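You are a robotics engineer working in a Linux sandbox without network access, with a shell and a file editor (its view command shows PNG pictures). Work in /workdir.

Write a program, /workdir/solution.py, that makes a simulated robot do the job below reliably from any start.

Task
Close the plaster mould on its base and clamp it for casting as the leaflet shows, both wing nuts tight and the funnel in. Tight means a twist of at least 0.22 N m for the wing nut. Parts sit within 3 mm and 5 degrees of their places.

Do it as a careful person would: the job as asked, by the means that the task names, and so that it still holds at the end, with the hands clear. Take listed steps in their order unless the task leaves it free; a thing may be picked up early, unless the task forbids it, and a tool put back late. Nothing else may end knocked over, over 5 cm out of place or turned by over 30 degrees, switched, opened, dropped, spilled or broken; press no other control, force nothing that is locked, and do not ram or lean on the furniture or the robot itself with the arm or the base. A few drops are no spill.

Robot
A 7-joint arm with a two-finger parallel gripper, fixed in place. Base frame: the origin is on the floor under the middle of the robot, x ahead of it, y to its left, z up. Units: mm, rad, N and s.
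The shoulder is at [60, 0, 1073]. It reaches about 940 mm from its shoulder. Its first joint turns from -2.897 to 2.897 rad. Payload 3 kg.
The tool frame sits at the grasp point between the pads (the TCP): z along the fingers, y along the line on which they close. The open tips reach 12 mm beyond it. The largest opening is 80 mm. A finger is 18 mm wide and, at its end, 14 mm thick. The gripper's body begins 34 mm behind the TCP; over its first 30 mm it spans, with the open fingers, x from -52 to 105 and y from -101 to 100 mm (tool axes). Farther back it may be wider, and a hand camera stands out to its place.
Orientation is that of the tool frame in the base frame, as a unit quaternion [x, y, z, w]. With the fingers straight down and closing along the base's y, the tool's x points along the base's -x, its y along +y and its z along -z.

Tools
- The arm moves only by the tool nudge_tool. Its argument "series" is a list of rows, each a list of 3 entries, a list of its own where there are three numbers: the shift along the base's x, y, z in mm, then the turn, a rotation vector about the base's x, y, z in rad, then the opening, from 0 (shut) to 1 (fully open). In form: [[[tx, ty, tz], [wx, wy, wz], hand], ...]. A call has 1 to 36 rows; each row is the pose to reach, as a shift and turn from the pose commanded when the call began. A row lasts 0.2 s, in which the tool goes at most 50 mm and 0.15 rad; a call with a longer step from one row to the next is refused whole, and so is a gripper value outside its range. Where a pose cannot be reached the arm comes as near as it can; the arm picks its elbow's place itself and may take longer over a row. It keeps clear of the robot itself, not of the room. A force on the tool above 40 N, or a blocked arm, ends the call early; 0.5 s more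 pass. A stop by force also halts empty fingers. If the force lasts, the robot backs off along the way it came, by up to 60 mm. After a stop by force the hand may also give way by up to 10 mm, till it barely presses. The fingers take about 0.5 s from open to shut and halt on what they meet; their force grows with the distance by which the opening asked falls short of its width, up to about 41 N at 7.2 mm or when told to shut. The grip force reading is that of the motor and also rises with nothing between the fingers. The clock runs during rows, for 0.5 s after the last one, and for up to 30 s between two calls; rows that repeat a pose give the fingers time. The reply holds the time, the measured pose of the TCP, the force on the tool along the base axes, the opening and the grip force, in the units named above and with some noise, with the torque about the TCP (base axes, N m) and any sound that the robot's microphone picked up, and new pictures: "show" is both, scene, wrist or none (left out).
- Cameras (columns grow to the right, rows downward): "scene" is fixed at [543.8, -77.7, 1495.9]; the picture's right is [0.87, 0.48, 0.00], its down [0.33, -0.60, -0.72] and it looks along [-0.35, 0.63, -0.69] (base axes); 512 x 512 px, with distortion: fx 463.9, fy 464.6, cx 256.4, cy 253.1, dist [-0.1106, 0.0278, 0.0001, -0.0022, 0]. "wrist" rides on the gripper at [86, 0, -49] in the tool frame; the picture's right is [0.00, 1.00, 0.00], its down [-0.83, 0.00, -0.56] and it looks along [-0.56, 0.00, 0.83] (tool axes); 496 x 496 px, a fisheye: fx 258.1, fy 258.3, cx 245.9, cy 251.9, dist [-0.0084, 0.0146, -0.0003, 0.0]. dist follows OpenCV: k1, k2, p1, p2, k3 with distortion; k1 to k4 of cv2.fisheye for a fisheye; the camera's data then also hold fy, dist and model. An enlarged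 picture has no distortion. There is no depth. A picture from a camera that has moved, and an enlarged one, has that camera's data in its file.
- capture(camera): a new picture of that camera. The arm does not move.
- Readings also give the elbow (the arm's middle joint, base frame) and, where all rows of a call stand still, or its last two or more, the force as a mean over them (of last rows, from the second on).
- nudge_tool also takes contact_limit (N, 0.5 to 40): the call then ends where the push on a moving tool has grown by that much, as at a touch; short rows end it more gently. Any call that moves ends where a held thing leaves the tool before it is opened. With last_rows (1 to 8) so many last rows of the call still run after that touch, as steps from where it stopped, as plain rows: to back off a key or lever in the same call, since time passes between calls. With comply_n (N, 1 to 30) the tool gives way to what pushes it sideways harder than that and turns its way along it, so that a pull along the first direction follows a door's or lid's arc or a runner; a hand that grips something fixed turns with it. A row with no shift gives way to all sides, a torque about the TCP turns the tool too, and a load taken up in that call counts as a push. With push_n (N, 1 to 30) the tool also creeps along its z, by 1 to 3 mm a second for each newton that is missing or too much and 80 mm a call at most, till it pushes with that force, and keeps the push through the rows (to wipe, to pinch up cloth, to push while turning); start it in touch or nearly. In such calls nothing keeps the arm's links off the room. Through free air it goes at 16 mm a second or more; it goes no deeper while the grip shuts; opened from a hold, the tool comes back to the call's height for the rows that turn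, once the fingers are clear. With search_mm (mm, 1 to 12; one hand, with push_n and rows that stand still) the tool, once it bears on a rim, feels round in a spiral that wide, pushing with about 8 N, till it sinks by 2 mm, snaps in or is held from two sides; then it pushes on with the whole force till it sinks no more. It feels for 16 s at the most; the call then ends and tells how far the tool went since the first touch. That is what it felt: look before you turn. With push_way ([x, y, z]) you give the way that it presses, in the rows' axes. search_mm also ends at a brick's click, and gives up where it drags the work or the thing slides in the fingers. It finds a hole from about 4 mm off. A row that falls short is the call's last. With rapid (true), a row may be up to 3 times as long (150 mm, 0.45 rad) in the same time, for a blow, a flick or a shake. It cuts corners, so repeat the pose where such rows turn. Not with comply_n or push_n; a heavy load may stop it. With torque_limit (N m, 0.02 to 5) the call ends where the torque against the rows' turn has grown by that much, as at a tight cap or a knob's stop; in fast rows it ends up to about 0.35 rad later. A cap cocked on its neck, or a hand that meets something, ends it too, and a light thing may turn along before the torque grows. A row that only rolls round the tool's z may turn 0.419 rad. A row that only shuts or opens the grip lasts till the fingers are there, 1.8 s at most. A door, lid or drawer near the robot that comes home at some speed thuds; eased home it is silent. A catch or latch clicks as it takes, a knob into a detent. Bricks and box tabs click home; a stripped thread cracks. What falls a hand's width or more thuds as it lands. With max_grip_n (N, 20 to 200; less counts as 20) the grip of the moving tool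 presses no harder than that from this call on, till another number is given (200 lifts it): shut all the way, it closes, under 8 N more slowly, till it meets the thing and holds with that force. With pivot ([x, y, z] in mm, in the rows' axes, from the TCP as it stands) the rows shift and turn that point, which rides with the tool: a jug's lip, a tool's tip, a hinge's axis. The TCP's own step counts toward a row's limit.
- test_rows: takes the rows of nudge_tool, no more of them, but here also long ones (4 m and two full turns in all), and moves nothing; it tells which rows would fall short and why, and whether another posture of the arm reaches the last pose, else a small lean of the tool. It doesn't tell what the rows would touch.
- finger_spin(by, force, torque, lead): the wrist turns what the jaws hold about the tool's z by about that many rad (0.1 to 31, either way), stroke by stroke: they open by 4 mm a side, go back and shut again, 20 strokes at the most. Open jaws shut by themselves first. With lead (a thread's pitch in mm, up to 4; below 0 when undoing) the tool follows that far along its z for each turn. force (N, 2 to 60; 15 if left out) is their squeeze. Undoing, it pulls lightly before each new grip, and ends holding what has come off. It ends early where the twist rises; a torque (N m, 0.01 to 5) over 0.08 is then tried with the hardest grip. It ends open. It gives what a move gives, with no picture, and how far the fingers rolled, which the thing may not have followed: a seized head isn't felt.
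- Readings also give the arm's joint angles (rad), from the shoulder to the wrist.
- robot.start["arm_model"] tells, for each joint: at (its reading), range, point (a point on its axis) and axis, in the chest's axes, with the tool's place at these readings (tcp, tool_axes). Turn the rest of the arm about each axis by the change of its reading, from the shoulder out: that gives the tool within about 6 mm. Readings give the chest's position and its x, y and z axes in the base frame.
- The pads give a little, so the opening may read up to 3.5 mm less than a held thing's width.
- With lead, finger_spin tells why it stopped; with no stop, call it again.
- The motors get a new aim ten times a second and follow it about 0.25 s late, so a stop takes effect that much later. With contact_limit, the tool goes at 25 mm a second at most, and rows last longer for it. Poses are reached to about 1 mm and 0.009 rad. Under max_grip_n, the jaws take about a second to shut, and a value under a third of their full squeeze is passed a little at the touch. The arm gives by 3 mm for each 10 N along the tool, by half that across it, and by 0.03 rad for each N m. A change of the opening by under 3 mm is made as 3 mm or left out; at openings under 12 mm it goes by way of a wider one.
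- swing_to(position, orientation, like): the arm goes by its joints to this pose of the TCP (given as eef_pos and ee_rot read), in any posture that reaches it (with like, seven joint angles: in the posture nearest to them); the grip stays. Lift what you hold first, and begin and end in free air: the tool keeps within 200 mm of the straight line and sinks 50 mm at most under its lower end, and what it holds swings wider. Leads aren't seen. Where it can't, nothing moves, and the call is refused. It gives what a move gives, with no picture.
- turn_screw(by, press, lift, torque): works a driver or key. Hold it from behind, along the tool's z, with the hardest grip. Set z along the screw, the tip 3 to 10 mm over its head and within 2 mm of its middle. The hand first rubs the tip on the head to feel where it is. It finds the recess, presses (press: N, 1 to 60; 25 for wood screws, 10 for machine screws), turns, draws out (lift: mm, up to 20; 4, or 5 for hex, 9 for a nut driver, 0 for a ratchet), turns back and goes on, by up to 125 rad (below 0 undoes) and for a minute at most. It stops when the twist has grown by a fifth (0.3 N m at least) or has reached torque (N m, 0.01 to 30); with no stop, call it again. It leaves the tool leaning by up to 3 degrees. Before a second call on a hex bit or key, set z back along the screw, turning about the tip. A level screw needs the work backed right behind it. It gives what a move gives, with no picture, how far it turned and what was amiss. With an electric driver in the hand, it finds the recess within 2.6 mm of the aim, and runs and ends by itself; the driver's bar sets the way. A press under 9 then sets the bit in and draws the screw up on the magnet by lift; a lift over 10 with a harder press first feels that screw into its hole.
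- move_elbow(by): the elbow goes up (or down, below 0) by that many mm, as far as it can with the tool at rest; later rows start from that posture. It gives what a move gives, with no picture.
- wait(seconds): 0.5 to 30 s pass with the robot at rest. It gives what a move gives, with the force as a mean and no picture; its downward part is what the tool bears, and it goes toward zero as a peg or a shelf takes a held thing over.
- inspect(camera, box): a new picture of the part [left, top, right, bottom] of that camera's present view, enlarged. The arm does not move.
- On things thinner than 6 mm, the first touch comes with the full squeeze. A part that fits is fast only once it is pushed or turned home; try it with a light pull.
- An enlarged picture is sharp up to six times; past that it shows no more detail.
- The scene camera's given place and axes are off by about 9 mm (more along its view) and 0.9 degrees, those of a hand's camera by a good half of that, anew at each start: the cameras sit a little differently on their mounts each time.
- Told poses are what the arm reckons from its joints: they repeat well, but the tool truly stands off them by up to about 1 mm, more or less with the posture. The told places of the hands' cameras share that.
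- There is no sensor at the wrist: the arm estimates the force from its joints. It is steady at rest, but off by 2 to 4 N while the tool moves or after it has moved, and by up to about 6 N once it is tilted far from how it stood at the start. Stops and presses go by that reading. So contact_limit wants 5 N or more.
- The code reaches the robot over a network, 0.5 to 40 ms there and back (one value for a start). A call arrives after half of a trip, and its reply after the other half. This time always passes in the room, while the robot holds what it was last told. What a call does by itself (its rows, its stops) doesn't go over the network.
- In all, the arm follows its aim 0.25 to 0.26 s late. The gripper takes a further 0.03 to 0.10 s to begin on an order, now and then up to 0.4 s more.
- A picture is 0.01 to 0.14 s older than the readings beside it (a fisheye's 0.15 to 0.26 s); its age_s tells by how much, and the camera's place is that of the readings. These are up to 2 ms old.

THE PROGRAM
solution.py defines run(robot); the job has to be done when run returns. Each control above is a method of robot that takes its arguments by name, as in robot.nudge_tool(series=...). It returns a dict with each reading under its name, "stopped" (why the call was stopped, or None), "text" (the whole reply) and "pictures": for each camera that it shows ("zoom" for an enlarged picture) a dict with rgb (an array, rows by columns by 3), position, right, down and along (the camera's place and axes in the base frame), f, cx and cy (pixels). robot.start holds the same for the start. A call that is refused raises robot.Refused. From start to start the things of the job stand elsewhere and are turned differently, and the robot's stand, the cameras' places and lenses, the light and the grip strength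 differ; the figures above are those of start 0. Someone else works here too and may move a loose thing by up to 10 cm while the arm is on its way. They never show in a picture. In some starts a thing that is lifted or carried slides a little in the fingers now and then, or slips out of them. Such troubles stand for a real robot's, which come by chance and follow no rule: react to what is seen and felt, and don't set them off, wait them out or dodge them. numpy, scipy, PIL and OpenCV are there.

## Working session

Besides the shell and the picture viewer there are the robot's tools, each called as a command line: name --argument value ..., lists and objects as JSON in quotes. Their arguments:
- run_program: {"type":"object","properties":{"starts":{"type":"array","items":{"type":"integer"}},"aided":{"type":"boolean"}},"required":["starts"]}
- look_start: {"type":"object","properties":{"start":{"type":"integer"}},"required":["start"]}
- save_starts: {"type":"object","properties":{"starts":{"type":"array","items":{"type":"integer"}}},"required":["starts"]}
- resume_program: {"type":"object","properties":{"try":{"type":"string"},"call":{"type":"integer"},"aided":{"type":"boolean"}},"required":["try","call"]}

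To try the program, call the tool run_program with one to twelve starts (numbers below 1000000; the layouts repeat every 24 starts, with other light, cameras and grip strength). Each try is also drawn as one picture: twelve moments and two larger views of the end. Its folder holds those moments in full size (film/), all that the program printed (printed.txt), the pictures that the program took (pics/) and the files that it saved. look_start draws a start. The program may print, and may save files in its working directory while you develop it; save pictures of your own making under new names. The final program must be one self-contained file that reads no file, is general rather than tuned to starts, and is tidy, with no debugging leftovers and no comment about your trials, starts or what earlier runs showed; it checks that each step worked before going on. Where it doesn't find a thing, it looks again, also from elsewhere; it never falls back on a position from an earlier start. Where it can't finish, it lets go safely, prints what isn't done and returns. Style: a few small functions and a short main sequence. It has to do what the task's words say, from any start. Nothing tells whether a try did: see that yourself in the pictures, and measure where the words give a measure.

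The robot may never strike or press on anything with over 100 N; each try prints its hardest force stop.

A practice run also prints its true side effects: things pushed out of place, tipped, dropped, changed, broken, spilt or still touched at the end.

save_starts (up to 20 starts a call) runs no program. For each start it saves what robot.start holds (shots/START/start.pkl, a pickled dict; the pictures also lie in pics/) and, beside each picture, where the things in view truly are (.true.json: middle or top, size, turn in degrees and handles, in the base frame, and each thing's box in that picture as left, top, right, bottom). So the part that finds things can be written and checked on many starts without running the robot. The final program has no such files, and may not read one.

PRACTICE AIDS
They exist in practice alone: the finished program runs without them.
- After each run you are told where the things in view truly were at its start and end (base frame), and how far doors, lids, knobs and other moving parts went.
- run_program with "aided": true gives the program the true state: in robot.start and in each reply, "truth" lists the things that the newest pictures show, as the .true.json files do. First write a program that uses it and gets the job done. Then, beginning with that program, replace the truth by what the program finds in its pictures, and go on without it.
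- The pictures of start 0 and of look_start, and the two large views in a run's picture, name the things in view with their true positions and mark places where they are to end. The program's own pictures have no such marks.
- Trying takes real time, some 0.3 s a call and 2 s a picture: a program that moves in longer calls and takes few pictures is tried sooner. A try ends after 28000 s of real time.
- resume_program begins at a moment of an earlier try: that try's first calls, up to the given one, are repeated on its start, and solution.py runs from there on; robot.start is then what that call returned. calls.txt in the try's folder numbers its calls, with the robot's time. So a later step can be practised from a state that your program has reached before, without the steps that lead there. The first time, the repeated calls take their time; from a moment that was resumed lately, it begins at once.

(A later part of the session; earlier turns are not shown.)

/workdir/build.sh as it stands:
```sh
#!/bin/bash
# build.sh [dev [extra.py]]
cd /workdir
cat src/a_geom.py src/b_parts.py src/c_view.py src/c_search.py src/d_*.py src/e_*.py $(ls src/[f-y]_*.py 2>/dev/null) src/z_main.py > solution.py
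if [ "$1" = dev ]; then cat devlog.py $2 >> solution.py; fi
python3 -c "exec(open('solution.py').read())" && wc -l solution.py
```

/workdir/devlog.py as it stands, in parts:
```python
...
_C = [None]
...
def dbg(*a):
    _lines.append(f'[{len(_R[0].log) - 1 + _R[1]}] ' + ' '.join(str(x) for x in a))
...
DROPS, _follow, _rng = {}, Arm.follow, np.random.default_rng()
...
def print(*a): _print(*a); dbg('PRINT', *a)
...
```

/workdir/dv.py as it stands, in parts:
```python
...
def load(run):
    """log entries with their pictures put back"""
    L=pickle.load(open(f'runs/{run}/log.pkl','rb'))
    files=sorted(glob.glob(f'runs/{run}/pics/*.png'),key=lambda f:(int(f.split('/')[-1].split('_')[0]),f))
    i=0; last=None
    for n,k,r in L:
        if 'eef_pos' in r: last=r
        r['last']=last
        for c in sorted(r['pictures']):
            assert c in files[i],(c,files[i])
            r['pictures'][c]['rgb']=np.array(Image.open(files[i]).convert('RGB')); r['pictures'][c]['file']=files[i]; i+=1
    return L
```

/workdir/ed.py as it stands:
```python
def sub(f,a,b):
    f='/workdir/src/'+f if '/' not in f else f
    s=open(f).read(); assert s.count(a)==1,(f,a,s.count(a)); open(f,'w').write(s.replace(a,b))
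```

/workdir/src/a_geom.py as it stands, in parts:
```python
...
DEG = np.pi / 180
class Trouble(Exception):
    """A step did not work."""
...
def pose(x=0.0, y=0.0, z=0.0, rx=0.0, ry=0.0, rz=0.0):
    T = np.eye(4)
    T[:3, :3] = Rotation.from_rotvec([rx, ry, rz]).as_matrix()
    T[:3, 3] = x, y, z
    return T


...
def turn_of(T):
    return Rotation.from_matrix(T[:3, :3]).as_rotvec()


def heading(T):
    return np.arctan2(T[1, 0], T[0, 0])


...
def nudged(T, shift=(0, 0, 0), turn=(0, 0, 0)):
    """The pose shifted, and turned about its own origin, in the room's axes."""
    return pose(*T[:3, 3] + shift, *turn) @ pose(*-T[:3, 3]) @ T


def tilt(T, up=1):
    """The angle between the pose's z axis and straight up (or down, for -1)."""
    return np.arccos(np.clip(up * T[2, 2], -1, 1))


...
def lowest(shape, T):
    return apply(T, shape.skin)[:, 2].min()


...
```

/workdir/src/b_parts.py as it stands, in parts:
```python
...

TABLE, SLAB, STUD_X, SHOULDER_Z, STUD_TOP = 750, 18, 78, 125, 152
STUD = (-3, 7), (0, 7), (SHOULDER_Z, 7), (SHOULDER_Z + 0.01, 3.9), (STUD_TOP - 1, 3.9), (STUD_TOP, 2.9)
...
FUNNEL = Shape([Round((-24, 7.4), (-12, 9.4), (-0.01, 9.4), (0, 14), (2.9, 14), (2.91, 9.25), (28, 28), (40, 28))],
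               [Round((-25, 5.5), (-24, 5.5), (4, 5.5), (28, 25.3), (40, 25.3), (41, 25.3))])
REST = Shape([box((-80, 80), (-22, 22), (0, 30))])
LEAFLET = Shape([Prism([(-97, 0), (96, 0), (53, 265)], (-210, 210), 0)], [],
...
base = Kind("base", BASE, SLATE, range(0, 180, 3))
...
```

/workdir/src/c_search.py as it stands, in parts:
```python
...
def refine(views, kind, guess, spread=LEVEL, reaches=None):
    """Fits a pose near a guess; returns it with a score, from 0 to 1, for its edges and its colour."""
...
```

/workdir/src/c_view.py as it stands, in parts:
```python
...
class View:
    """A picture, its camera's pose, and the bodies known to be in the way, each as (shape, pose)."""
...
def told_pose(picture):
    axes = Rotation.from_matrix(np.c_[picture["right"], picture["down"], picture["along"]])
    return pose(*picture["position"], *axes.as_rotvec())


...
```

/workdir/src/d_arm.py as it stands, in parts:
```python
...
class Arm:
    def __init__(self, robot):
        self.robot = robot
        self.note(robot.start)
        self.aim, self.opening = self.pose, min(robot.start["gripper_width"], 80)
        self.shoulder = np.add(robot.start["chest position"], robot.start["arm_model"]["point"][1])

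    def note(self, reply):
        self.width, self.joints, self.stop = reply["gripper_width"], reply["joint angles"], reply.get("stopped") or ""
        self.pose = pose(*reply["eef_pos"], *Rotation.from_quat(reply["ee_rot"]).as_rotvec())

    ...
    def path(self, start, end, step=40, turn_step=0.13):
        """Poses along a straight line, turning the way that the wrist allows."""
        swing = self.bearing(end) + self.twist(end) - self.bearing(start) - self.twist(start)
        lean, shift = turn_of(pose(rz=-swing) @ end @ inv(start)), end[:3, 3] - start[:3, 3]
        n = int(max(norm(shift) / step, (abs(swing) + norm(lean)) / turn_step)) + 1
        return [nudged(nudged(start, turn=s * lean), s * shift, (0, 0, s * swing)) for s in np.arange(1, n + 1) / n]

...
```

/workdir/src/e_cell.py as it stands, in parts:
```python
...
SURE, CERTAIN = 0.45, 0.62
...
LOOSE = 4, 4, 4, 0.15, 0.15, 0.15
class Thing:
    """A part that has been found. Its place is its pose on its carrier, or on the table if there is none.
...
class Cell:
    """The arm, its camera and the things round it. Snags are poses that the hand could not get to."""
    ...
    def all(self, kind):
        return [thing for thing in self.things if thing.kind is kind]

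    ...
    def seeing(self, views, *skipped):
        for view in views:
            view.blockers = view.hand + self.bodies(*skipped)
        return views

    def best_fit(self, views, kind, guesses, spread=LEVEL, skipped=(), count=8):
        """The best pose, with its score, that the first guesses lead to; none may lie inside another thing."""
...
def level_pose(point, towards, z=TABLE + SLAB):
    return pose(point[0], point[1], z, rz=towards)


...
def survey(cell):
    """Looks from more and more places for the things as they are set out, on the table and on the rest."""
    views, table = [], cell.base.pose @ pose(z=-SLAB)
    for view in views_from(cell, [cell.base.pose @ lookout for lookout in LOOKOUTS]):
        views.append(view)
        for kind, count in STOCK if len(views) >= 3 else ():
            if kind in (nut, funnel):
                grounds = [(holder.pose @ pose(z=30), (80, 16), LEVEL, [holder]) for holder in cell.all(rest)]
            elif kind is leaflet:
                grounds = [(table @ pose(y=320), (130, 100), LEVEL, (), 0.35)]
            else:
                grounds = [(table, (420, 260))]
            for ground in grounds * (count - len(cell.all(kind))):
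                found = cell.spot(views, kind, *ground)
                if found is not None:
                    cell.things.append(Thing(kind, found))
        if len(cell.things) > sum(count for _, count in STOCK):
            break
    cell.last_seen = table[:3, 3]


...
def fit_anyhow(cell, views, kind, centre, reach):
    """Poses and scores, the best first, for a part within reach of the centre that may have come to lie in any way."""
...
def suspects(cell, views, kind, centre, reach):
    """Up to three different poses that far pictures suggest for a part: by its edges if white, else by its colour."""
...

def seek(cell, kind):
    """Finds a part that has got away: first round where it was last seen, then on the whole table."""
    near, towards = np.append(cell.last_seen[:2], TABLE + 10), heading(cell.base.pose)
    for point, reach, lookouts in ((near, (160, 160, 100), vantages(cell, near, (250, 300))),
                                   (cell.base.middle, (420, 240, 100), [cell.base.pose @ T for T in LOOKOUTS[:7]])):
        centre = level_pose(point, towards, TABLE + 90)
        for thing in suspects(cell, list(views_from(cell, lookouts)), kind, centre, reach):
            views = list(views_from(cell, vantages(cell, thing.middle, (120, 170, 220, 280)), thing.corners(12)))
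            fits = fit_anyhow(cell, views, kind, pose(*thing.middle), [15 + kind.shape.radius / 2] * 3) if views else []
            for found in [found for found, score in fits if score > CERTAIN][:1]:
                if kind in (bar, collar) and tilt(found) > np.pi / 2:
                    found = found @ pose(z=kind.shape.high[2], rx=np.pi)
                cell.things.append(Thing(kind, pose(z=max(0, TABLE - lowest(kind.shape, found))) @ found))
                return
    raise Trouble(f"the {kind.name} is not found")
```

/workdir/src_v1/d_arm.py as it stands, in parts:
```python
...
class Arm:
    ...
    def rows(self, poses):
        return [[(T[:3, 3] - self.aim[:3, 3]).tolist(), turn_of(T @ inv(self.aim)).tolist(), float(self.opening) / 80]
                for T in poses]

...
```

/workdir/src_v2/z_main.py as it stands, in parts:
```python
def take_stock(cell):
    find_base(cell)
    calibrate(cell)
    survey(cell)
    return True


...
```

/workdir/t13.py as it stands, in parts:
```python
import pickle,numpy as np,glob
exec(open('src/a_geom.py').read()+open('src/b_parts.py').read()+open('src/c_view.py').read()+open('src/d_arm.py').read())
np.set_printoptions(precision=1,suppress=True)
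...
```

View /workdir/v/a.png

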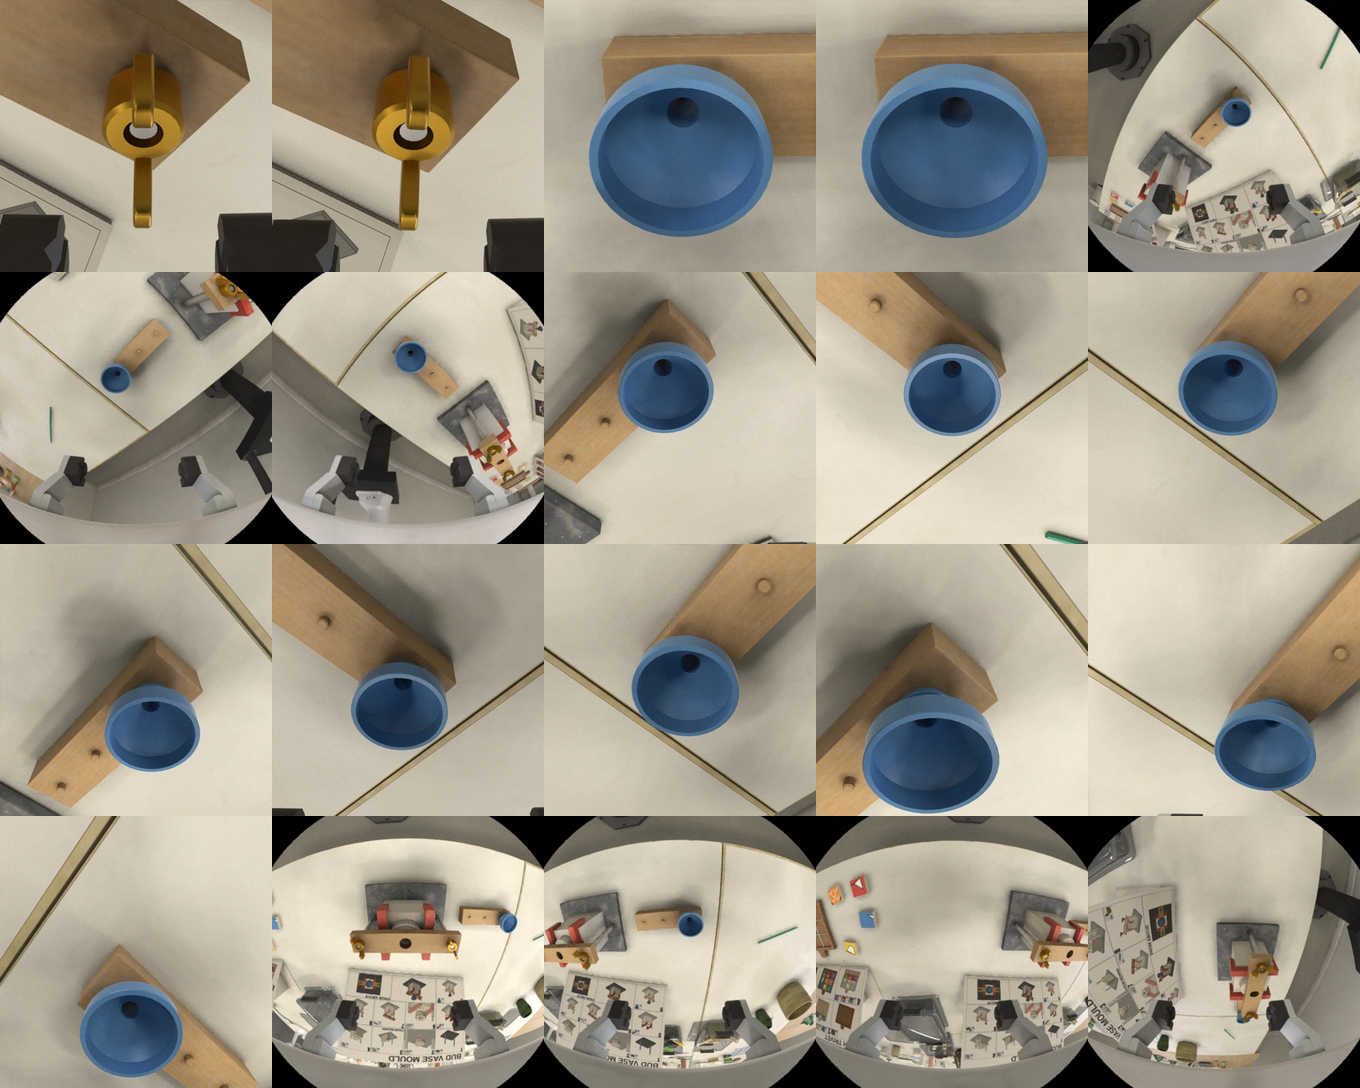

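```bash
cd /workdir && cat runs/057_start492/pics/532_zoom.json; echo; ls runs/057_start492/pics | head -40 | tr '\n' ' '; head -30 runs/057_start492/calls.txt | tr '\n' ';'; echo; cat off.py; cat mkres.py; ls runs | tail -30 | tr '\n' ' '
```

```text
{"position": [125.1, 773.4, 995.4], "right": [-0.0029, 1.0, 0.0016], "down": [0.8263, 0.0015, 0.5632], "along": [0.5632, 0.0029, -0.8262], "f": 626.5, "cx": 182.8, "cy": 268.5, "age_s": 0.223}
000_scene.json 000_scene.png 000_wrist.json 000_wrist.png 004_wrist.json 004_wrist.png 007_zoom.json 007_zoom.png 009_zoom.json 009_zoom.png 012_zoom.json 012_zoom.png 014_zoom.json 014_zoom.png 017_zoom.json 017_zoom.png 020_wrist.json 020_wrist.png 022_wrist.json 022_wrist.png 025_wrist.json 025_wrist.png 030_zoom.json 030_zoom.png 031_zoom.json 031_zoom.png 042_wrist.json 042_wrist.png 043_zoom.json 043_zoom.png 047_zoom.json 047_zoom.png 052_wrist.json 052_wrist.png 053_zoom.json 053_zoom.png 058_zoom.json 058_zoom.png 059_zoom.json 059_zoom.png 1 9.1 s nudge_tool;2 11.6 s nudge_tool;3 11.7 s capture;4 19.9 s nudge_tool;5 20.0 s inspect;6 23.2 s nudge_tool;7 23.2 s inspect;8 26.9 s nudge_tool;9 26.9 s inspect;10 31.5 s nudge_tool;11 31.6 s inspect;12 35.2 s nudge_tool;13 35.2 s inspect;14 54.9 s nudge_tool;15 54.9 s capture;16 57.7 s nudge_tool;17 57.7 s capture;18 61.9 s nudge_tool;19 61.9 s capture;20 85.9 s nudge_tool;21 86.7 s move_elbow;22 88.7 s nudge_tool;23 88.7 s inspect;24 89.2 s inspect;25 91.0 s nudge_tool;26 93.1 s nudge_tool;27 94.4 s nudge_tool;28 96.2 s nudge_tool;29 100.3 s nudge_tool;30 101.1 s move_elbow;
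"""offline cell from a saved state"""
import pickle, types, sys
src = ''.join(open(f'/workdir/src/{f}').read() for f in sorted(__import__('os').listdir('/workdir/src')) if f.endswith('.py'))
exec(src)
np.set_printoptions(precision=1, suppress=True, linewidth=160)
def offline(run, call):
    S = pickle.load(open(f'/workdir/runs/{run}/states.pkl', 'rb'))[call]
    c = Cell.__new__(Cell); a = Arm.__new__(Arm); a.robot = c.robot = None; c.arm = a; c.snags = []
    a.aim = a.pose = np.array(S['aim']); a.opening = a.width = S['opening']; a.shoulder = np.array(S['shoulder'])
    c.lens, c.mount, c.told_mount, c.white = S['lens'], np.array(S['mount']), np.array(S['told_mount']), np.array(S['white'])
    kinds = {k.name: k for k in globals().values() if isinstance(k, Kind)}
    c.things = [Thing(kinds[n], np.array(p)) for n, _, p, _ in S['things']]; c.base = c.things[0]
    for t, (_, car, _, more) in zip(c.things, S['things']): t.carrier = {'arm': a, 'base': c.base, None: None}[car]; t.step = next((x for x in STEPS if x.name == more['step']), None)
    return c
def rel(cell, T):
    D = inv(cell.base.pose) @ T
    return f'{D[:3, 3]} yaw {heading(D) / DEG:.1f} tilt {np.degrees(tilt(D)):.1f}'
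"""mkres.py RUN CALL body.py -> res.py (state after that call + body)"""
import sys, pickle
run, call, body = sys.argv[1], int(sys.argv[2]), sys.argv[3]
S = pickle.load(open(f'runs/{run}/states.pkl', 'rb'))[call]
open('res.py', 'w').write(f'from numpy import array\nFROM = {call}\nSTATE = {S!r}\n' + open(body).read())
046_start241 047_start241 048_start241 049_start241 050_start241 051_start241 052_start241 053_start241 054_start241 055_start241 056_start253 056_start254 056_start255 056_start257 056_start258 056_start259 056_start260 056_start262 057_start480 057_start482 057_start484 057_start486 057_start488 057_start490 057_start492 057_start494 057_start496 057_start498 057_start500 057_start502 
```

save_starts --starts '[492]'

```text
shots/492: start.pkl, pics/000_scene.true.json, pics/000_wrist.true.json
```

```bash
cd /workdir && cat > rep.py <<'E'
"""replays a no-dev run's pictures"""
import pickle, json, glob, sys, os
from PIL import Image
src = ''.join(open(f'/workdir/src/{f}').read() for f in sorted(os.listdir('/workdir/src')) if f.endswith('.py'))
exec(src)
np.set_printoptions(precision=1, suppress=True, linewidth=160)
def pic(f):
    d = json.load(open(f[:-3] + 'json')); d['rgb'] = np.array(Image.open(f).convert('RGB')); return d
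class Fake:
    class Refused(Exception): pass
    def __init__(s, run, start):
        s.start = pickle.load(open(f'shots/{start}/start.pkl', 'rb')); s.files = sorted(glob.glob(f'runs/{run}/pics/*.png'), key=lambda f: int(os.path.basename(f).split('_')[0]))[2:]
        s.T = pose(*s.start['eef_pos'], *Rotation.from_quat(s.start['ee_rot']).as_rotvec()); s.w = 80
    def rep(s): return {'gripper_width': s.w, 'joint angles': s.start['joint angles'], 'eef_pos': s.T[:3, 3], 'ee_rot': Rotation.from_matrix(s.T[:3, :3]).as_quat()}
    def nudge_tool(s, series, **k):
        t, w, h = series[-1]; s.T = nudged(s.T, t, w); s.w = 80 * h; return s.rep()
    def move_elbow(s, **k): return s.rep()
    def capture(s, **k): return {'pictures': {'wrist': s.next()}}
    def inspect(s, **k): return {'pictures': {'zoom': s.next()}}
    def next(s):
        p = pic(s.files.pop(0)); s.cell.arm.pose = told_pose(p) @ inv(s.cell.told_mount); return p
def view_of(cell, f, w=70):
    p = pic(f); tool = told_pose(p) @ inv(cell.told_mount); return View(p, tool @ cell.mount, cell.white, tool, w)
def rel(cell, T):
    D = inv(cell.base.pose) @ T
    return f'{D[:3, 3]} yaw {heading(D) / DEG:.1f} tilt {np.degrees(tilt(D)):.1f}'
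E
cat > t2.py <<'E'
exec(open('rep.py').read())
r = Fake('057_start492', 492); c = Cell(r); r.cell = c
take_stock(c)
for t in c.things: print(t.kind.name, t.middle, rel(c, t.pose))
F = c.all(funnel)[0]; true = F.pose
c.things = [t for t in c.things if t.kind in (base, rest, leaflet)]
pickle.dump((c.mount, c.white, [(t.kind.name, t.pose) for t in c.things], true), open('t2.pkl', 'wb'))
views = [view_of(c, f'runs/057_start492/pics/{n}_zoom.png') for n in (532, 534, 536)]
print('direct', c.best_fit(views, funnel, [true], LOOSE)[1], refine(c.seeing(views), funnel, true, LOOSE)[1])
for T, s in fit_anyhow(c, views, funnel, pose(*Thing(funnel, true).middle), [15 + FUNNEL.radius / 2] * 3): print(round(s, 2), rel(c, T))
far = [view_of(c, f'runs/057_start492/pics/{n}_wrist.png') for n in (524, 526, 529)]
for t in suspects(c, far, funnel, level_pose(true[:, 3], heading(c.base.pose), TABLE + 90), (160, 160, 100)): print('suspect', t.middle - Thing(funnel, true).middle, rel(c, t.pose))
E
python3 t2.py
```

```text
base [430.5 600.  835.2] [-0. -0.  0.] yaw -0.0 tilt 0.0
leaflet [651.7 807.2 882.7] [  9.1 303.4 -18. ] yaw -6.4 tilt 0.0
bar [335.4 493.8 758.2] [   8.2 -142.3  -18. ] yaw 12.3 tilt 0.0
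rest [263.3 753.9 765.2] [-227.1  -10.   -18. ] yaw 3.0 tilt 0.0
mould half [315.3 832.1 802.7] [-256.2   63.7  -18. ] yaw -29.5 tilt 0.0
mould half [693.3 499.  802.7] [269.3  98.  -18. ] yaw 36.0 tilt 0.0
yoke [539.9 298.7 773.7] [ 290.7 -134.9  -18. ] yaw 56.6 tilt 0.0
yoke [579.  542.8 773.7] [145.3  64.9 -18. ] yaw 161.8 tilt 0.0
collar [190.5 711.2 763.2] [-248.2  -91.7  -18. ] yaw -0.0 tilt 0.0
plug [454.4 410.7 760.7] [ 151.  -116.6  -18. ] yaw -0.0 tilt 0.0
funnel [226.2 787.5 788.2] [-277.1  -12.6   12. ] yaw 3.0 tilt 0.0
wing nut [307.8 713.9 791.7] [-167.3   -6.6   12. ] yaw 92.6 tilt 0.0
wing nut [272.  746.  791.7] [-215.3   -9.4   12. ] yaw 92.3 tilt 0.0
direct 0.6832411867645186 0.6832411867645186
0.31 [-273.   -14.9   66.8] yaw -73.6 tilt 165.4
0.12 [-279.9   20.9   -0.8] yaw 45.2 tilt 2.2
0.09 [-273.5   39.   -18.1] yaw 45.2 tilt 3.1
0.05 [-250.1  -26.7  104.4] yaw 45.1 tilt 0.7
suspect [ 2.2 -2.7 37.6] [-273.3  -13.8   65.6] yaw 7.1 tilt 173.1
suspect [-7.  -8.6  4.2] [-275.8  -27.9   17.5] yaw 112.8 tilt 32.6
suspect [-22.5  26.3 -19.5] [-319.4   -8.8   -1.1] yaw 90.8 tilt 79.1
```

```bash
cd /workdir && grep -h "ANYHOW" runs/0[3-5]*/dbg.txt | grep -v "reach 160\|reach 420" | sed 's/^\[[0-9]*\] ANYHOW //' | awk '{print}' | cut -c1-150 | sort -k1,1 | tail -120; cat ed.py; grep -n "def seek" -B25 -A22 src/*.py | head -5
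```

```text
bar 3 reach 64 score 0.65 next 0.59 [ 96.1 -48.6  63.3] yaw -60.1 tilt 92.2 13s | true off [-1.4  1.1 -0.9] tilt 90
bar 3 reach 64 score 0.80 next 0.53 [ 91.3 -52.6  63.4] yaw 111.8 tilt 89.9 9s | true off [-0.3  0.7 -0.6] tilt 90
bar 3 reach 64 score 0.84 next 0.84 [  54.8 -123.5  -19.2] yaw -1.2 tilt 0.1 12s | true off [-0.   0.6 -0.3] tilt 0
bar 3 reach 64 score 0.88 next 0.55 [  71.4 -110.9  -18.7] yaw 8.8 tilt 0.2 12s | true off [-0.   0.2 -0.5] tilt 0
bar 3 reach 64 score 0.89 next 0.52 [  50.5 -109.2    4.7] yaw -179.2 tilt 151.3 12s | true off [ 0.1 -0.2 -0.1] tilt 29
bar 3 reach 64 score 0.89 next 0.59 [ 282.5 -103.9  -18. ] yaw 82.0 tilt 0.3 9s | true off [-0.1  0.2 -0.4] tilt 180
bar 3 reach 64 score 0.89 next 0.89 [ 330.4 -138.3  -18.1] yaw -142.4 tilt 0.5 10s | true off [-0.5 -0.2 -0.3] tilt 0
bar 3 reach 64 score 0.90 next 0.61 [ 83.1 -56.2  63.7] yaw -60.6 tilt 90.0 10s | true off [-0.6  0.6 -0.4] tilt 90
bar 3 reach 64 score 0.91 next 0.46 [ 184.1 -116.2  -18.4] yaw -171.4 tilt 0.7 12s | true off [-0.1 -0.3 -0.3] tilt 0
collar 3 reach 36 score 0.79 next 0.34 [279.1   0.4 -17.8] yaw 44.9 tilt 0.1 5s | true off [-0.4  0.8  0.1] tilt 0
collar 3 reach 36 score 0.81 next 0.31 [188.5  -5.9 -17.9] yaw 44.9 tilt 0.2 8s | true off [-0.2  0.1 -0. ] tilt 0
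collar 3 reach 36 score 0.81 next 0.35 [ -80.4 -104.8   -7.5] yaw -4.2 tilt 22.4 8s | true off [-0.5 -0.2  0.2] tilt 22
collar 3 reach 36 score 0.82 next 0.31 [ -0.4   2.1 100.4] yaw 45.1 tilt 0.2 3s 
collar 3 reach 36 score 0.86 next 0.35 [ 129.3 -115.5   -5.7] yaw 178.1 tilt 27.1 8s | true off [-0.5  0.5  0.5] tilt 153
collar 3 reach 36 score 0.89 next 0.89 [235.2 -20.3  10.5] yaw -90.1 tilt 90.0 5s | true off [-0.4  0.2  0.4] tilt 90
collar 3 reach 36 score 0.90 next 0.27 [246.3 -59.2 -17.6] yaw 45.1 tilt 0.0 8s | true off [-0.2  0.5 -0.1] tilt 180
funnel 3 reach 40 score 0.68 next 0.26 [-186.2   61.6   21.5] yaw 127.1 tilt 179.6 12s | true off [-0.3  0.5 -0. ] tilt 180
funnel 3 reach 40 score 0.70 next 0.23 [-249.4   50.2   21. ] yaw -10.5 tilt 179.7 13s | true off [-1.   0.1 -0.5] tilt 180
funnel 3 reach 40 score 0.72 next 0.26 [-186.6   61.8   21.3] yaw -32.0 tilt 179.9 13s | true off [-0.4  0.8 -0.3] tilt 180
funnel 3 reach 40 score 0.81 next 0.11 [-256.9  -15.7   35.6] yaw 159.1 tilt 0.4 9s 
funnel 3 reach 40 score 0.83 next 0.33 [302.3 -19.9  -3.6] yaw 72.6 tilt 68.3 14s | true off [ 0.1 -0.5 -1.2] tilt 68
mould half 3 reach 53 score 0.80 next 0.54 [37.3 25.1 -0.1] yaw -0.5 tilt 0.1 47s | true off [1.  2.3 0.5] tilt 0
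mould half 3 reach 53 score 0.80 next 0.56 [172.3  38.7 -18.7] yaw -34.9 tilt 0.1 41s 
mould half 3 reach 53 score 0.81 next 0.51 [-178.5 -140.5  -17.7] yaw 7.7 tilt 0.0 26s 
mould half 3 reach 53 score 0.81 next 0.53 [37.  24.6  0.2] yaw -0.2 tilt 0.2 42s | true off [0.6 2.5 0.6] tilt 0
mould half 3 reach 53 score 0.85 next 0.56 [ 3.2 13.8  0.1] yaw 0.4 tilt 0.1 44s | true off [1.5 1.7 0.5] tilt 0
mould half 3 reach 53 score 0.87 next 0.65 [255.5  45.1  34.2] yaw -59.6 tilt 89.9 21s 
mould half 3 reach 53 score 0.88 next 0.65 [257.2 112.3 -18.1] yaw 59.7 tilt 0.0 36s | true off [-0.3  3.1  0.3] tilt 0
mould half 3 reach 53 score 0.88 next 0.74 [-148.8   20.    23.4] yaw 95.1 tilt 90.0 34s | true off [-0.6  0.4 -3.1] tilt 90
mould half 3 reach 53 score 0.91 next 0.36 [-127.1   43.6   -5.8] yaw 8.0 tilt 12.3 27s 
mould half 3 reach 53 score 0.91 next 0.57 [317.3   1.1 -17.7] yaw -170.1 tilt 0.1 21s 
plug 3 reach 33 score 0.65 next 0.35 [-104.1  155.7  -18.6] yaw 45.0 tilt 0.6 11s 
plug 3 reach 33 score 0.65 next 0.53 [-87.1 162.5 -17.7] yaw 44.8 tilt 1.1 9s 
plug 3 reach 33 score 0.70 next 0.37 [-104.2  155.6  -17.9] yaw 45.0 tilt 0.6 12s 
plug 3 reach 33 score 0.73 next 0.35 [-104.2  155.4  -19.2] yaw 45.0 tilt 0.3 13s 
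plug 3 reach 33 score 0.73 next 0.39 [346.6  20.    2.6] yaw -65.0 tilt 179.9 9s | true off [-0.7  0.5  0.3] tilt 180
plug 3 reach 33 score 0.73 next 0.58 [-87.5 163.  -18. ] yaw 44.8 tilt 0.7 6s 
plug 3 reach 33 score 0.75 next 0.59 [-87.5 162.8 -17.7] yaw -75.2 tilt 0.7 7s 
plug 3 reach 33 score 0.76 next 0.36 [-104.4  155.7  -18. ] yaw 45.0 tilt 0.5 10s 
plug 3 reach 33 score 0.77 next 0.63 [-78.4 159.9 -18.1] yaw 44.8 tilt 0.4 10s 
plug 3 reach 33 score 0.78 next 0.62 [-77.8 159.8 -18.7] yaw 44.8 tilt 0.6 12s 
plug 3 reach 33 score 0.80 next 0.33 [-179.3   40.5  -18.7] yaw 44.9 tilt 0.1 7s | true off [-0.2  0.1 -1.3] tilt 0
plug 3 reach 33 score 0.80 next 0.36 [-104.3  155.7  -18.4] yaw 45.0 tilt 0.3 11s 
plug 3 reach 33 score 0.81 next 0.36 [-104.3  155.8  -18.1] yaw 45.0 tilt 0.3 12s 
plug 3 reach 33 score 0.81 next 0.64 [-78.  159.9 -18.8] yaw 44.8 tilt 0.6 11s 
plug 3 reach 33 score 0.81 next 0.67 [-243.5   -9.6  -18.1] yaw 45.0 tilt 0.3 9s | true off [-0.   0.1 -0.7] tilt 0
plug 3 reach 33 score 0.82 next 0.66 [-78.2 159.9 -18.2] yaw 44.8 tilt 0.4 8s 
plug 3 reach 33 score 0.84 next 0.36 [-103.8  155.8  -18.2] yaw 45.0 tilt 0.3 12s 
plug 3 reach 33 score 0.84 next 0.37 [-104.5  155.6  -18.3] yaw 45.0 tilt 0.3 10s 
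plug 3 reach 33 score 0.84 next 0.71 [-243.3   -9.4  -18.3] yaw 45.0 tilt 0.2 9s | true off [ 0.2  0.1 -1. ] tilt 0
plug 3 reach 33 score 0.84 next 0.74 [340.6 -52.6   6. ] yaw -98.0 tilt 90.1 6s | true off [-0.6  0.7  0.1] tilt 90
plug 3 reach 33 score 0.85 next 0.37 [-104.   155.7  -18. ] yaw 45.0 tilt 0.3 13s 
plug 3 reach 33 score 0.86 next 0.74 [-68.   94.7  -7.1] yaw -168.3 tilt 31.3 7s | true off [-0.3 -0.4 -1.2] tilt 31
plug 3 reach 33 score 0.87 next 0.74 [292.5   8.9   5.9] yaw 88.3 tilt 90.0 7s | true off [-0.6  0.2  0. ] tilt 90
plug 3 reach 33 score 0.88 next 0.70 [-87.8 163.  -18.6] yaw 44.8 tilt 0.3 9s 
plug 3 reach 33 score 0.89 next 0.70 [-87.6 163.1 -18.4] yaw -95.3 tilt 0.5 10s 
plug 3 reach 33 score 0.89 next 0.71 [324.7 -59.  -18.1] yaw 45.0 tilt 0.2 7s | true off [ 0.   0.  -0.5] tilt 0
plug 3 reach 33 score 0.90 next 0.35 [-104.4  155.8  -18.4] yaw 45.0 tilt 0.3 11s 
plug 3 reach 33 score 0.90 next 0.73 [-104.1  155.7  -17.8] yaw 45.0 tilt 0.4 12s 
wing nut 3 reach 27 score 0.67 next 0.41 [-83.1 -51.  146.1] yaw 76.8 tilt 2.4 12s 
wing nut 3 reach 27 score 0.71 next 0.16 [281.9 -22.6 -18. ] yaw -140.7 tilt 0.1 9s 
wing nut 3 reach 27 score 0.72 next 0.34 [-275.2  -74.1   -8.6] yaw -172.7 tilt 91.4 10s 
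wing nut 3 reach 27 score 0.75 next 0.36 [-82.6 -46.9 145.9] yaw -105.0 tilt 2.0 14s 
wing nut 3 reach 27 score 0.75 next 0.37 [-82.7 -50.5 146.1] yaw -103.6 tilt 2.0 11s 
wing nut 3 reach 27 score 0.75 next 0.44 [-81.7 -44.7 145.6] yaw -106.2 tilt 1.7 11s 
wing nut 3 reach 27 score 0.75 next 0.45 [-168.1  -90.3  -18.4] yaw 89.4 tilt 0.5 6s 
wing nut 3 reach 27 score 0.76 next 0.34 [-82.2 -46.1 145.8] yaw -105.5 tilt 1.8 12s 
wing nut 3 reach 27 score 0.76 next 0.35 [-82.8 -49.2 145.9] yaw -104.1 tilt 1.8 11s 
wing nut 3 reach 27 score 0.76 next 0.37 [-82.6 -48.4 145.8] yaw -104.5 tilt 1.7 11s 
wing nut 3 reach 27 score 0.76 next 0.41 [-82.1 -45.5 145.6] yaw 74.0 tilt 1.7 13s 
wing nut 3 reach 27 score 0.77 next 0.21 [-259.3 -102.9  -18.5] yaw -178.0 tilt 0.6 6s 
wing nut 3 reach 27 score 0.78 next 0.39 [-81.5 -43.2 146. ] yaw -107.0 tilt 1.6 11s 
wing nut 3 reach 27 score 0.79 next 0.03 [-187.9  -12.2   12.7] yaw -87.6 tilt 0.9 9s 
wing nut 3 reach 27 score 0.80 next 0.46 [274.9 -25.9  -9.3] yaw 129.8 tilt 90.0 9s 
wing nut 3 reach 27 score 0.81 next 0.49 [-196.1  -70.9  -18.2] yaw -165.0 tilt 0.1 7s 
yoke 3 reach 44 score 0.79 next 0.56 [283.  -40.3 -18.8] yaw -176.8 tilt 0.7 8s 
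yoke 3 reach 44 score 0.82 next 0.56 [180.7 148.9 -18.6] yaw -63.7 tilt 0.2 7s 
yoke 3 reach 44 score 0.84 next 0.48 [-40.4   2.   72.7] yaw 179.2 tilt 0.8 9s 
yoke 3 reach 44 score 0.84 next 0.60 [283.1 -40.8 -18.9] yaw -176.7 tilt 0.5 8s 
yoke 3 reach 44 score 0.84 next 0.62 [34.7  0.2 72.1] yaw -1.1 tilt 1.1 11s | true off [-0.1  0.5 -0.3] tilt 0
yoke 3 reach 44 score 0.85 next 0.47 [198.6 -79.4 -10.8] yaw 44.9 tilt 90.1 7s 
yoke 3 reach 44 score 0.85 next 0.50 [196.  -51.2 -10.9] yaw -143.0 tilt 90.1 10s 
yoke 3 reach 44 score 0.85 next 0.61 [280.2 139.1 -17.7] yaw -173.9 tilt 0.4 14s | true off [-0.1  0.6  0. ] tilt 0
def sub(f,a,b):
    f='/workdir/src/'+f if '/' not in f else f
    s=open(f).read(); assert s.count(a)==1,(f,a,s.count(a)); open(f,'w').write(s.replace(a,b))
src/e_cell.py-292-
src/e_cell.py-293-
src/e_cell.py-294-def fit_anyhow(cell, views, kind, centre, reach):
src/e_cell.py-295-    """Poses and scores, the best first, for a part within reach of the centre that may have come to lie in any way."""
src/e_cell.py-296-    grounds = [nudged(centre, (0, 0, z - centre[2, 3])) for z in TABLE + np.array([0, SLAB, SLAB + 105])
```

```bash
cd /workdir && cp -r src src_v3 && cat > e1.py <<'E'
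from ed import sub
sub('e_cell.py', """    grounds = [nudged(centre, (0, 0, z - centre[2, 3])) for z in TABLE + np.array([0, SLAB, SLAB + 105])
""", """    grounds = [nudged(centre, (0, 0, z - centre[2, 3])) for z in TABLE + np.array([0, SLAB, REST_TOP, SLAB + 105])
""")
sub('e_cell.py', '''def seek(cell, kind):
    """Finds a part that has got away: first round where it was last seen, then on the whole table."""
''', '''def sightings(cell, kind):
    """Yields poses and scores for a part that has got away: first round where it was last seen, then anywhere."""
''')
sub('e_cell.py', '''            fits = fit_anyhow(cell, views, kind, pose(*thing.middle), [15 + kind.shape.radius / 2] * 3) if views else []
            for found in [found for found, score in fits if score > CERTAIN][:1]:
                if kind in (bar, collar) and tilt(found) > np.pi / 2:
                    found = found @ pose(z=kind.shape.high[2], rx=np.pi)
                cell.things.append(Thing(kind, pose(z=max(0, TABLE - lowest(kind.shape, found))) @ found))
                return
    raise Trouble(f"the {kind.name} is not found")
''', '''            if views:
                yield from fit_anyhow(cell, views, kind, pose(*thing.middle), [15 + kind.shape.radius / 2] * 3)


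def seek(cell, kind):
    """Takes the first sighting of a lost part that is certain, or else the best one."""
    found, best = None, SURE
    for T, score in sightings(cell, kind):
        if score > best:
            found, best = T, score
        if score > CERTAIN:
            break
    if found is None:
        raise Trouble(f"the {kind.name} is not found")
    if kind in (bar, collar) and tilt(found) > np.pi / 2:
        found = found @ pose(z=kind.shape.high[2], rx=np.pi)
    cell.things.append(Thing(kind, pose(z=max(0, TABLE - lowest(kind.shape, found))) @ found))
''')
sub('e_cell.py', "holder.pose @ pose(z=30)", "holder.pose @ pose(z=REST_TOP)")
sub('b_parts.py', "TABLE, SLAB, STUD_X, SHOULDER_Z, STUD_TOP = 750, 18, 78, 125, 152", "TABLE, SLAB, REST_TOP, STUD_X, SHOULDER_Z, STUD_TOP = 750, 18, 30, 78, 125, 152")
sub('b_parts.py', "(-22, 22), (0, 30))", "(-22, 22), (0, REST_TOP))")
E
PYTHONPATH=. python3 e1.py && python3 t2.py | tail -9; grep -n "PICK\|lower\|PRINT" runs/056_start253/dbg.txt | cut -c1-110
```

```text
direct 0.6832411867645186 0.6832411867645186
0.68 [-277.9  -12.3   10.9] yaw 45.2 tilt 0.8
0.31 [-273.   -14.9   66.8] yaw -73.6 tilt 165.4
0.12 [-279.9   20.9   -0.8] yaw 45.2 tilt 2.2
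0.09 [-273.5   39.   -18.1] yaw 45.2 tilt 3.1
0.05 [-250.1  -26.7  104.4] yaw 45.1 tilt 0.7
suspect [ 2.2 -2.7 37.6] [-273.3  -13.8   65.6] yaw 7.1 tilt 173.1
suspect [-7.  -8.6  4.2] [-275.8  -27.9   17.5] yaw 112.8 tilt 32.6
suspect [-22.5  26.3 -19.5] [-319.4   -8.8   -1.1] yaw 90.8 tilt 79.1
19:[19] PICK plug cost 0.0 lean 0 w 48 [-144.4 -146.6   -3.5] yaw 45.0 tilt 0.0 room 18 spare 154 twist 96 swi
24:[35] lower True [ 0.   0.4 -0.4] [0.7, -4.9, 8.6]
28:[42] PICK mould half cost 16.2 lean 26 w 42 [-231.3   86.7   70.7] yaw -156.0 tilt 28.4 room 15 spare 3 twi
33:[61] PICK mould half cost 0.0 lean 0 w 34 [176.6  31.8  81.2] yaw -31.9 tilt 0.0 room 29 spare 124 twist 51
38:[78] PICK mould half cost 0.0 lean 0 w 34 [-175.1 -112.7   81. ] yaw 24.0 tilt 0.0 room 30 spare 117 twist 
43:[91] lower True [ 0.6 -0.3 -0.3] [1.3, -4.9, 5.1]
47:[98] PICK mould half cost 0.0 lean 0 w 34 [180.3  36.5  81. ] yaw -1.9 tilt 0.0 room 30 spare 120 twist 81 
52:[111] lower True [ 0.3 -0.2 -0.4] [0.7, -3.1, -3.5]
56:[118] PICK yoke cost 0.0 lean 0 w 16 [276.   79.4  28.9] yaw -109.0 tilt 0.1 room 30 spare 78 twist -18 swi
61:[132] lower True [ 0.6  1.  -0.3] [1.2, -4.5, 8.8]
65:[139] PICK yoke cost 0.0 lean 0 w 16 [ 110.4 -133.4   29.6] yaw -0.1 tilt 0.1 room 19 spare 267 twist 74 sw
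70:[153] lower True [ 0.4  0.5 -0.4] [0.2, -1.9, 0.6]
74:[160] PICK collar cost 0.0 lean 0 w 56 [-276.5 -143.8    1.9] yaw 44.9 tilt 0.1 room 23 spare 63 twist 88 s
79:[174] lower True [ 0.1  0.7 -0.1] [-0.7, -5.8, 9.9]
83:[181] PICK bar cost 0.0 lean 0 w 38 [294.  -83.3  -3. ] yaw -91.6 tilt 0.1 room 30 spare 232 twist 2 swing 
88:[195] lower False [ 0.6  0.4 26.4] [0.8, -1.8, -0.8]
91:[201] lower True [0.1 0.3 0.5] [0.8, -2.6, 0.0]
95:[208] PICK wing nut cost 0.0 lean 0 w 40 [-220.8  -17.8   33.6] yaw 0.5 tilt 0.1 room 14 spare 11 twist 53 
100:[222] lower True [-0.2 -0.2 -0.6] [0.4, -2.8, -2.4]
119:[305] PICK wing nut cost 1.5 lean 0 w 18 [-173.2  -18.2   28.4] yaw 65.2 tilt 12.0 room 4 spare 57 twist 1
124:[324] PICK wing nut cost 0.0 lean 0 w 40 [-180.4 -119.3    3. ] yaw 0.2 tilt 0.0 room 24 spare 111 twist 5
129:[338] lower True [-0.3 -0.4 -0.4] [0.5, -1.2, -1.1]
153:[435] PICK funnel cost 1.5 lean 0 w 56 [-281.1  -18.9   52.3] yaw -44.8 tilt 12.0 room 27 spare 14 twist 4
158:[449] lower True [-0.2  0.6  0. ] [-1.7, -3.7, 8.5]
162:[457] PRINT The mould is closed and clamped, and the funnel is in.
```

```bash
cd /workdir && cat > x5.py <<'E'
CAP = 1500
LIFT = {k: 1 for k in ('plug', 'mould half', 'yoke', 'collar', 'bar', 'wing nut', 'funnel')}
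_f2 = Arm.follow
def follow2(s, poses, **limits):
    held = _C[0].held() if _C[0] else []
    import inspect as _i
    callers = [f.function for f in _i.stack()[1:6]]
    want = ('rise' in callers and 'pick_up' in callers) if PHASE == 'lift' else ('seat' in callers and 'hover' not in callers and 'rise' not in callers)
    if held and not s.opening and want and len(poses) > 2 and LIFT.get(held[0].kind.name, 0) > 0 and (PHASE == 'lift' or 'lower' in callers or _rng.random() < .5):
        LIFT[held[0].kind.name] -= 1; k = int(_rng.integers(1 if PHASE == 'lift' else 0, len(poses) - 1 if PHASE == 'lift' else 2)); rows = poses[:k + 2]
        series = [[(T[:3, 3] - s.aim[:3, 3]).tolist(), turn_of(T @ inv(s.aim)).tolist(), 0.0 if i < k else min(1.0, (s.width + 10) / 80)] for i, T in enumerate(rows)]
        s.note(s.robot.nudge_tool(series=series)); s.aim = s.pose if s.stop else rows[-1]; _follow(s, [s.aim] * 3)
        dbg('DROP', held[0].kind.name, f'row {k} of {len(poses)}', rel(_C[0], held[0].pose), 'w', s.width); raise Trouble('the part slipped out of the fingers')
    return _f2(s, poses, **limits)
Arm.follow = follow2
_persist = persist
def persist(action, cell, troubles): return _persist(action, cell, 25 if troubles == 12 else troubles)
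E
(echo "PHASE='lift'"; cat x5.py) > x6.py; ./build.sh dev x6.py; sed -n '/^def pick_up/,/^def measure_grasp/p' src/f_steps.py | head -30
```

```text
1737 solution.py
def pick_up(cell, thing, grip):
    """Takes the thing; tells False, and leaves it, if it is no longer where it was."""
    arm, name, hold = cell.arm, thing.kind.name, grip.start
    arm.opening, back = grip.opening, clearance(thing, thing.pose @ hold)
    cell.travel(arm.within_reach(pose(z=28) @ thing.pose @ hold @ back), grip.swing)
    if not locate(cell, thing):
        return False
    arm.go(thing.pose @ hold @ back)
    if arm.go(thing.pose @ hold, 4, contact_limit=8) or apart(arm.pose, thing.pose @ hold)[0] < 2.5:
        arm.jaws(0)
        if abs(arm.width - grip.width) < 3 or hold is not grip.tool and arm.width > 5:
            thing.carrier, thing.place = arm, inv(grip.tool)
            if arm.rise(32 if thing.kind is funnel else 20, 5, contact_limit=15):
                return True
            thing.put(thing.pose)
        arm.jaws(grip.opening)
    cell.snags.append(arm.aim)
    arm.move(arm.within_reach(arm.aim @ back), 10)
    cell.lose(thing)
    raise Trouble(f"the {name} was not taken up")


def measure_grasp(cell, views, thing):
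```

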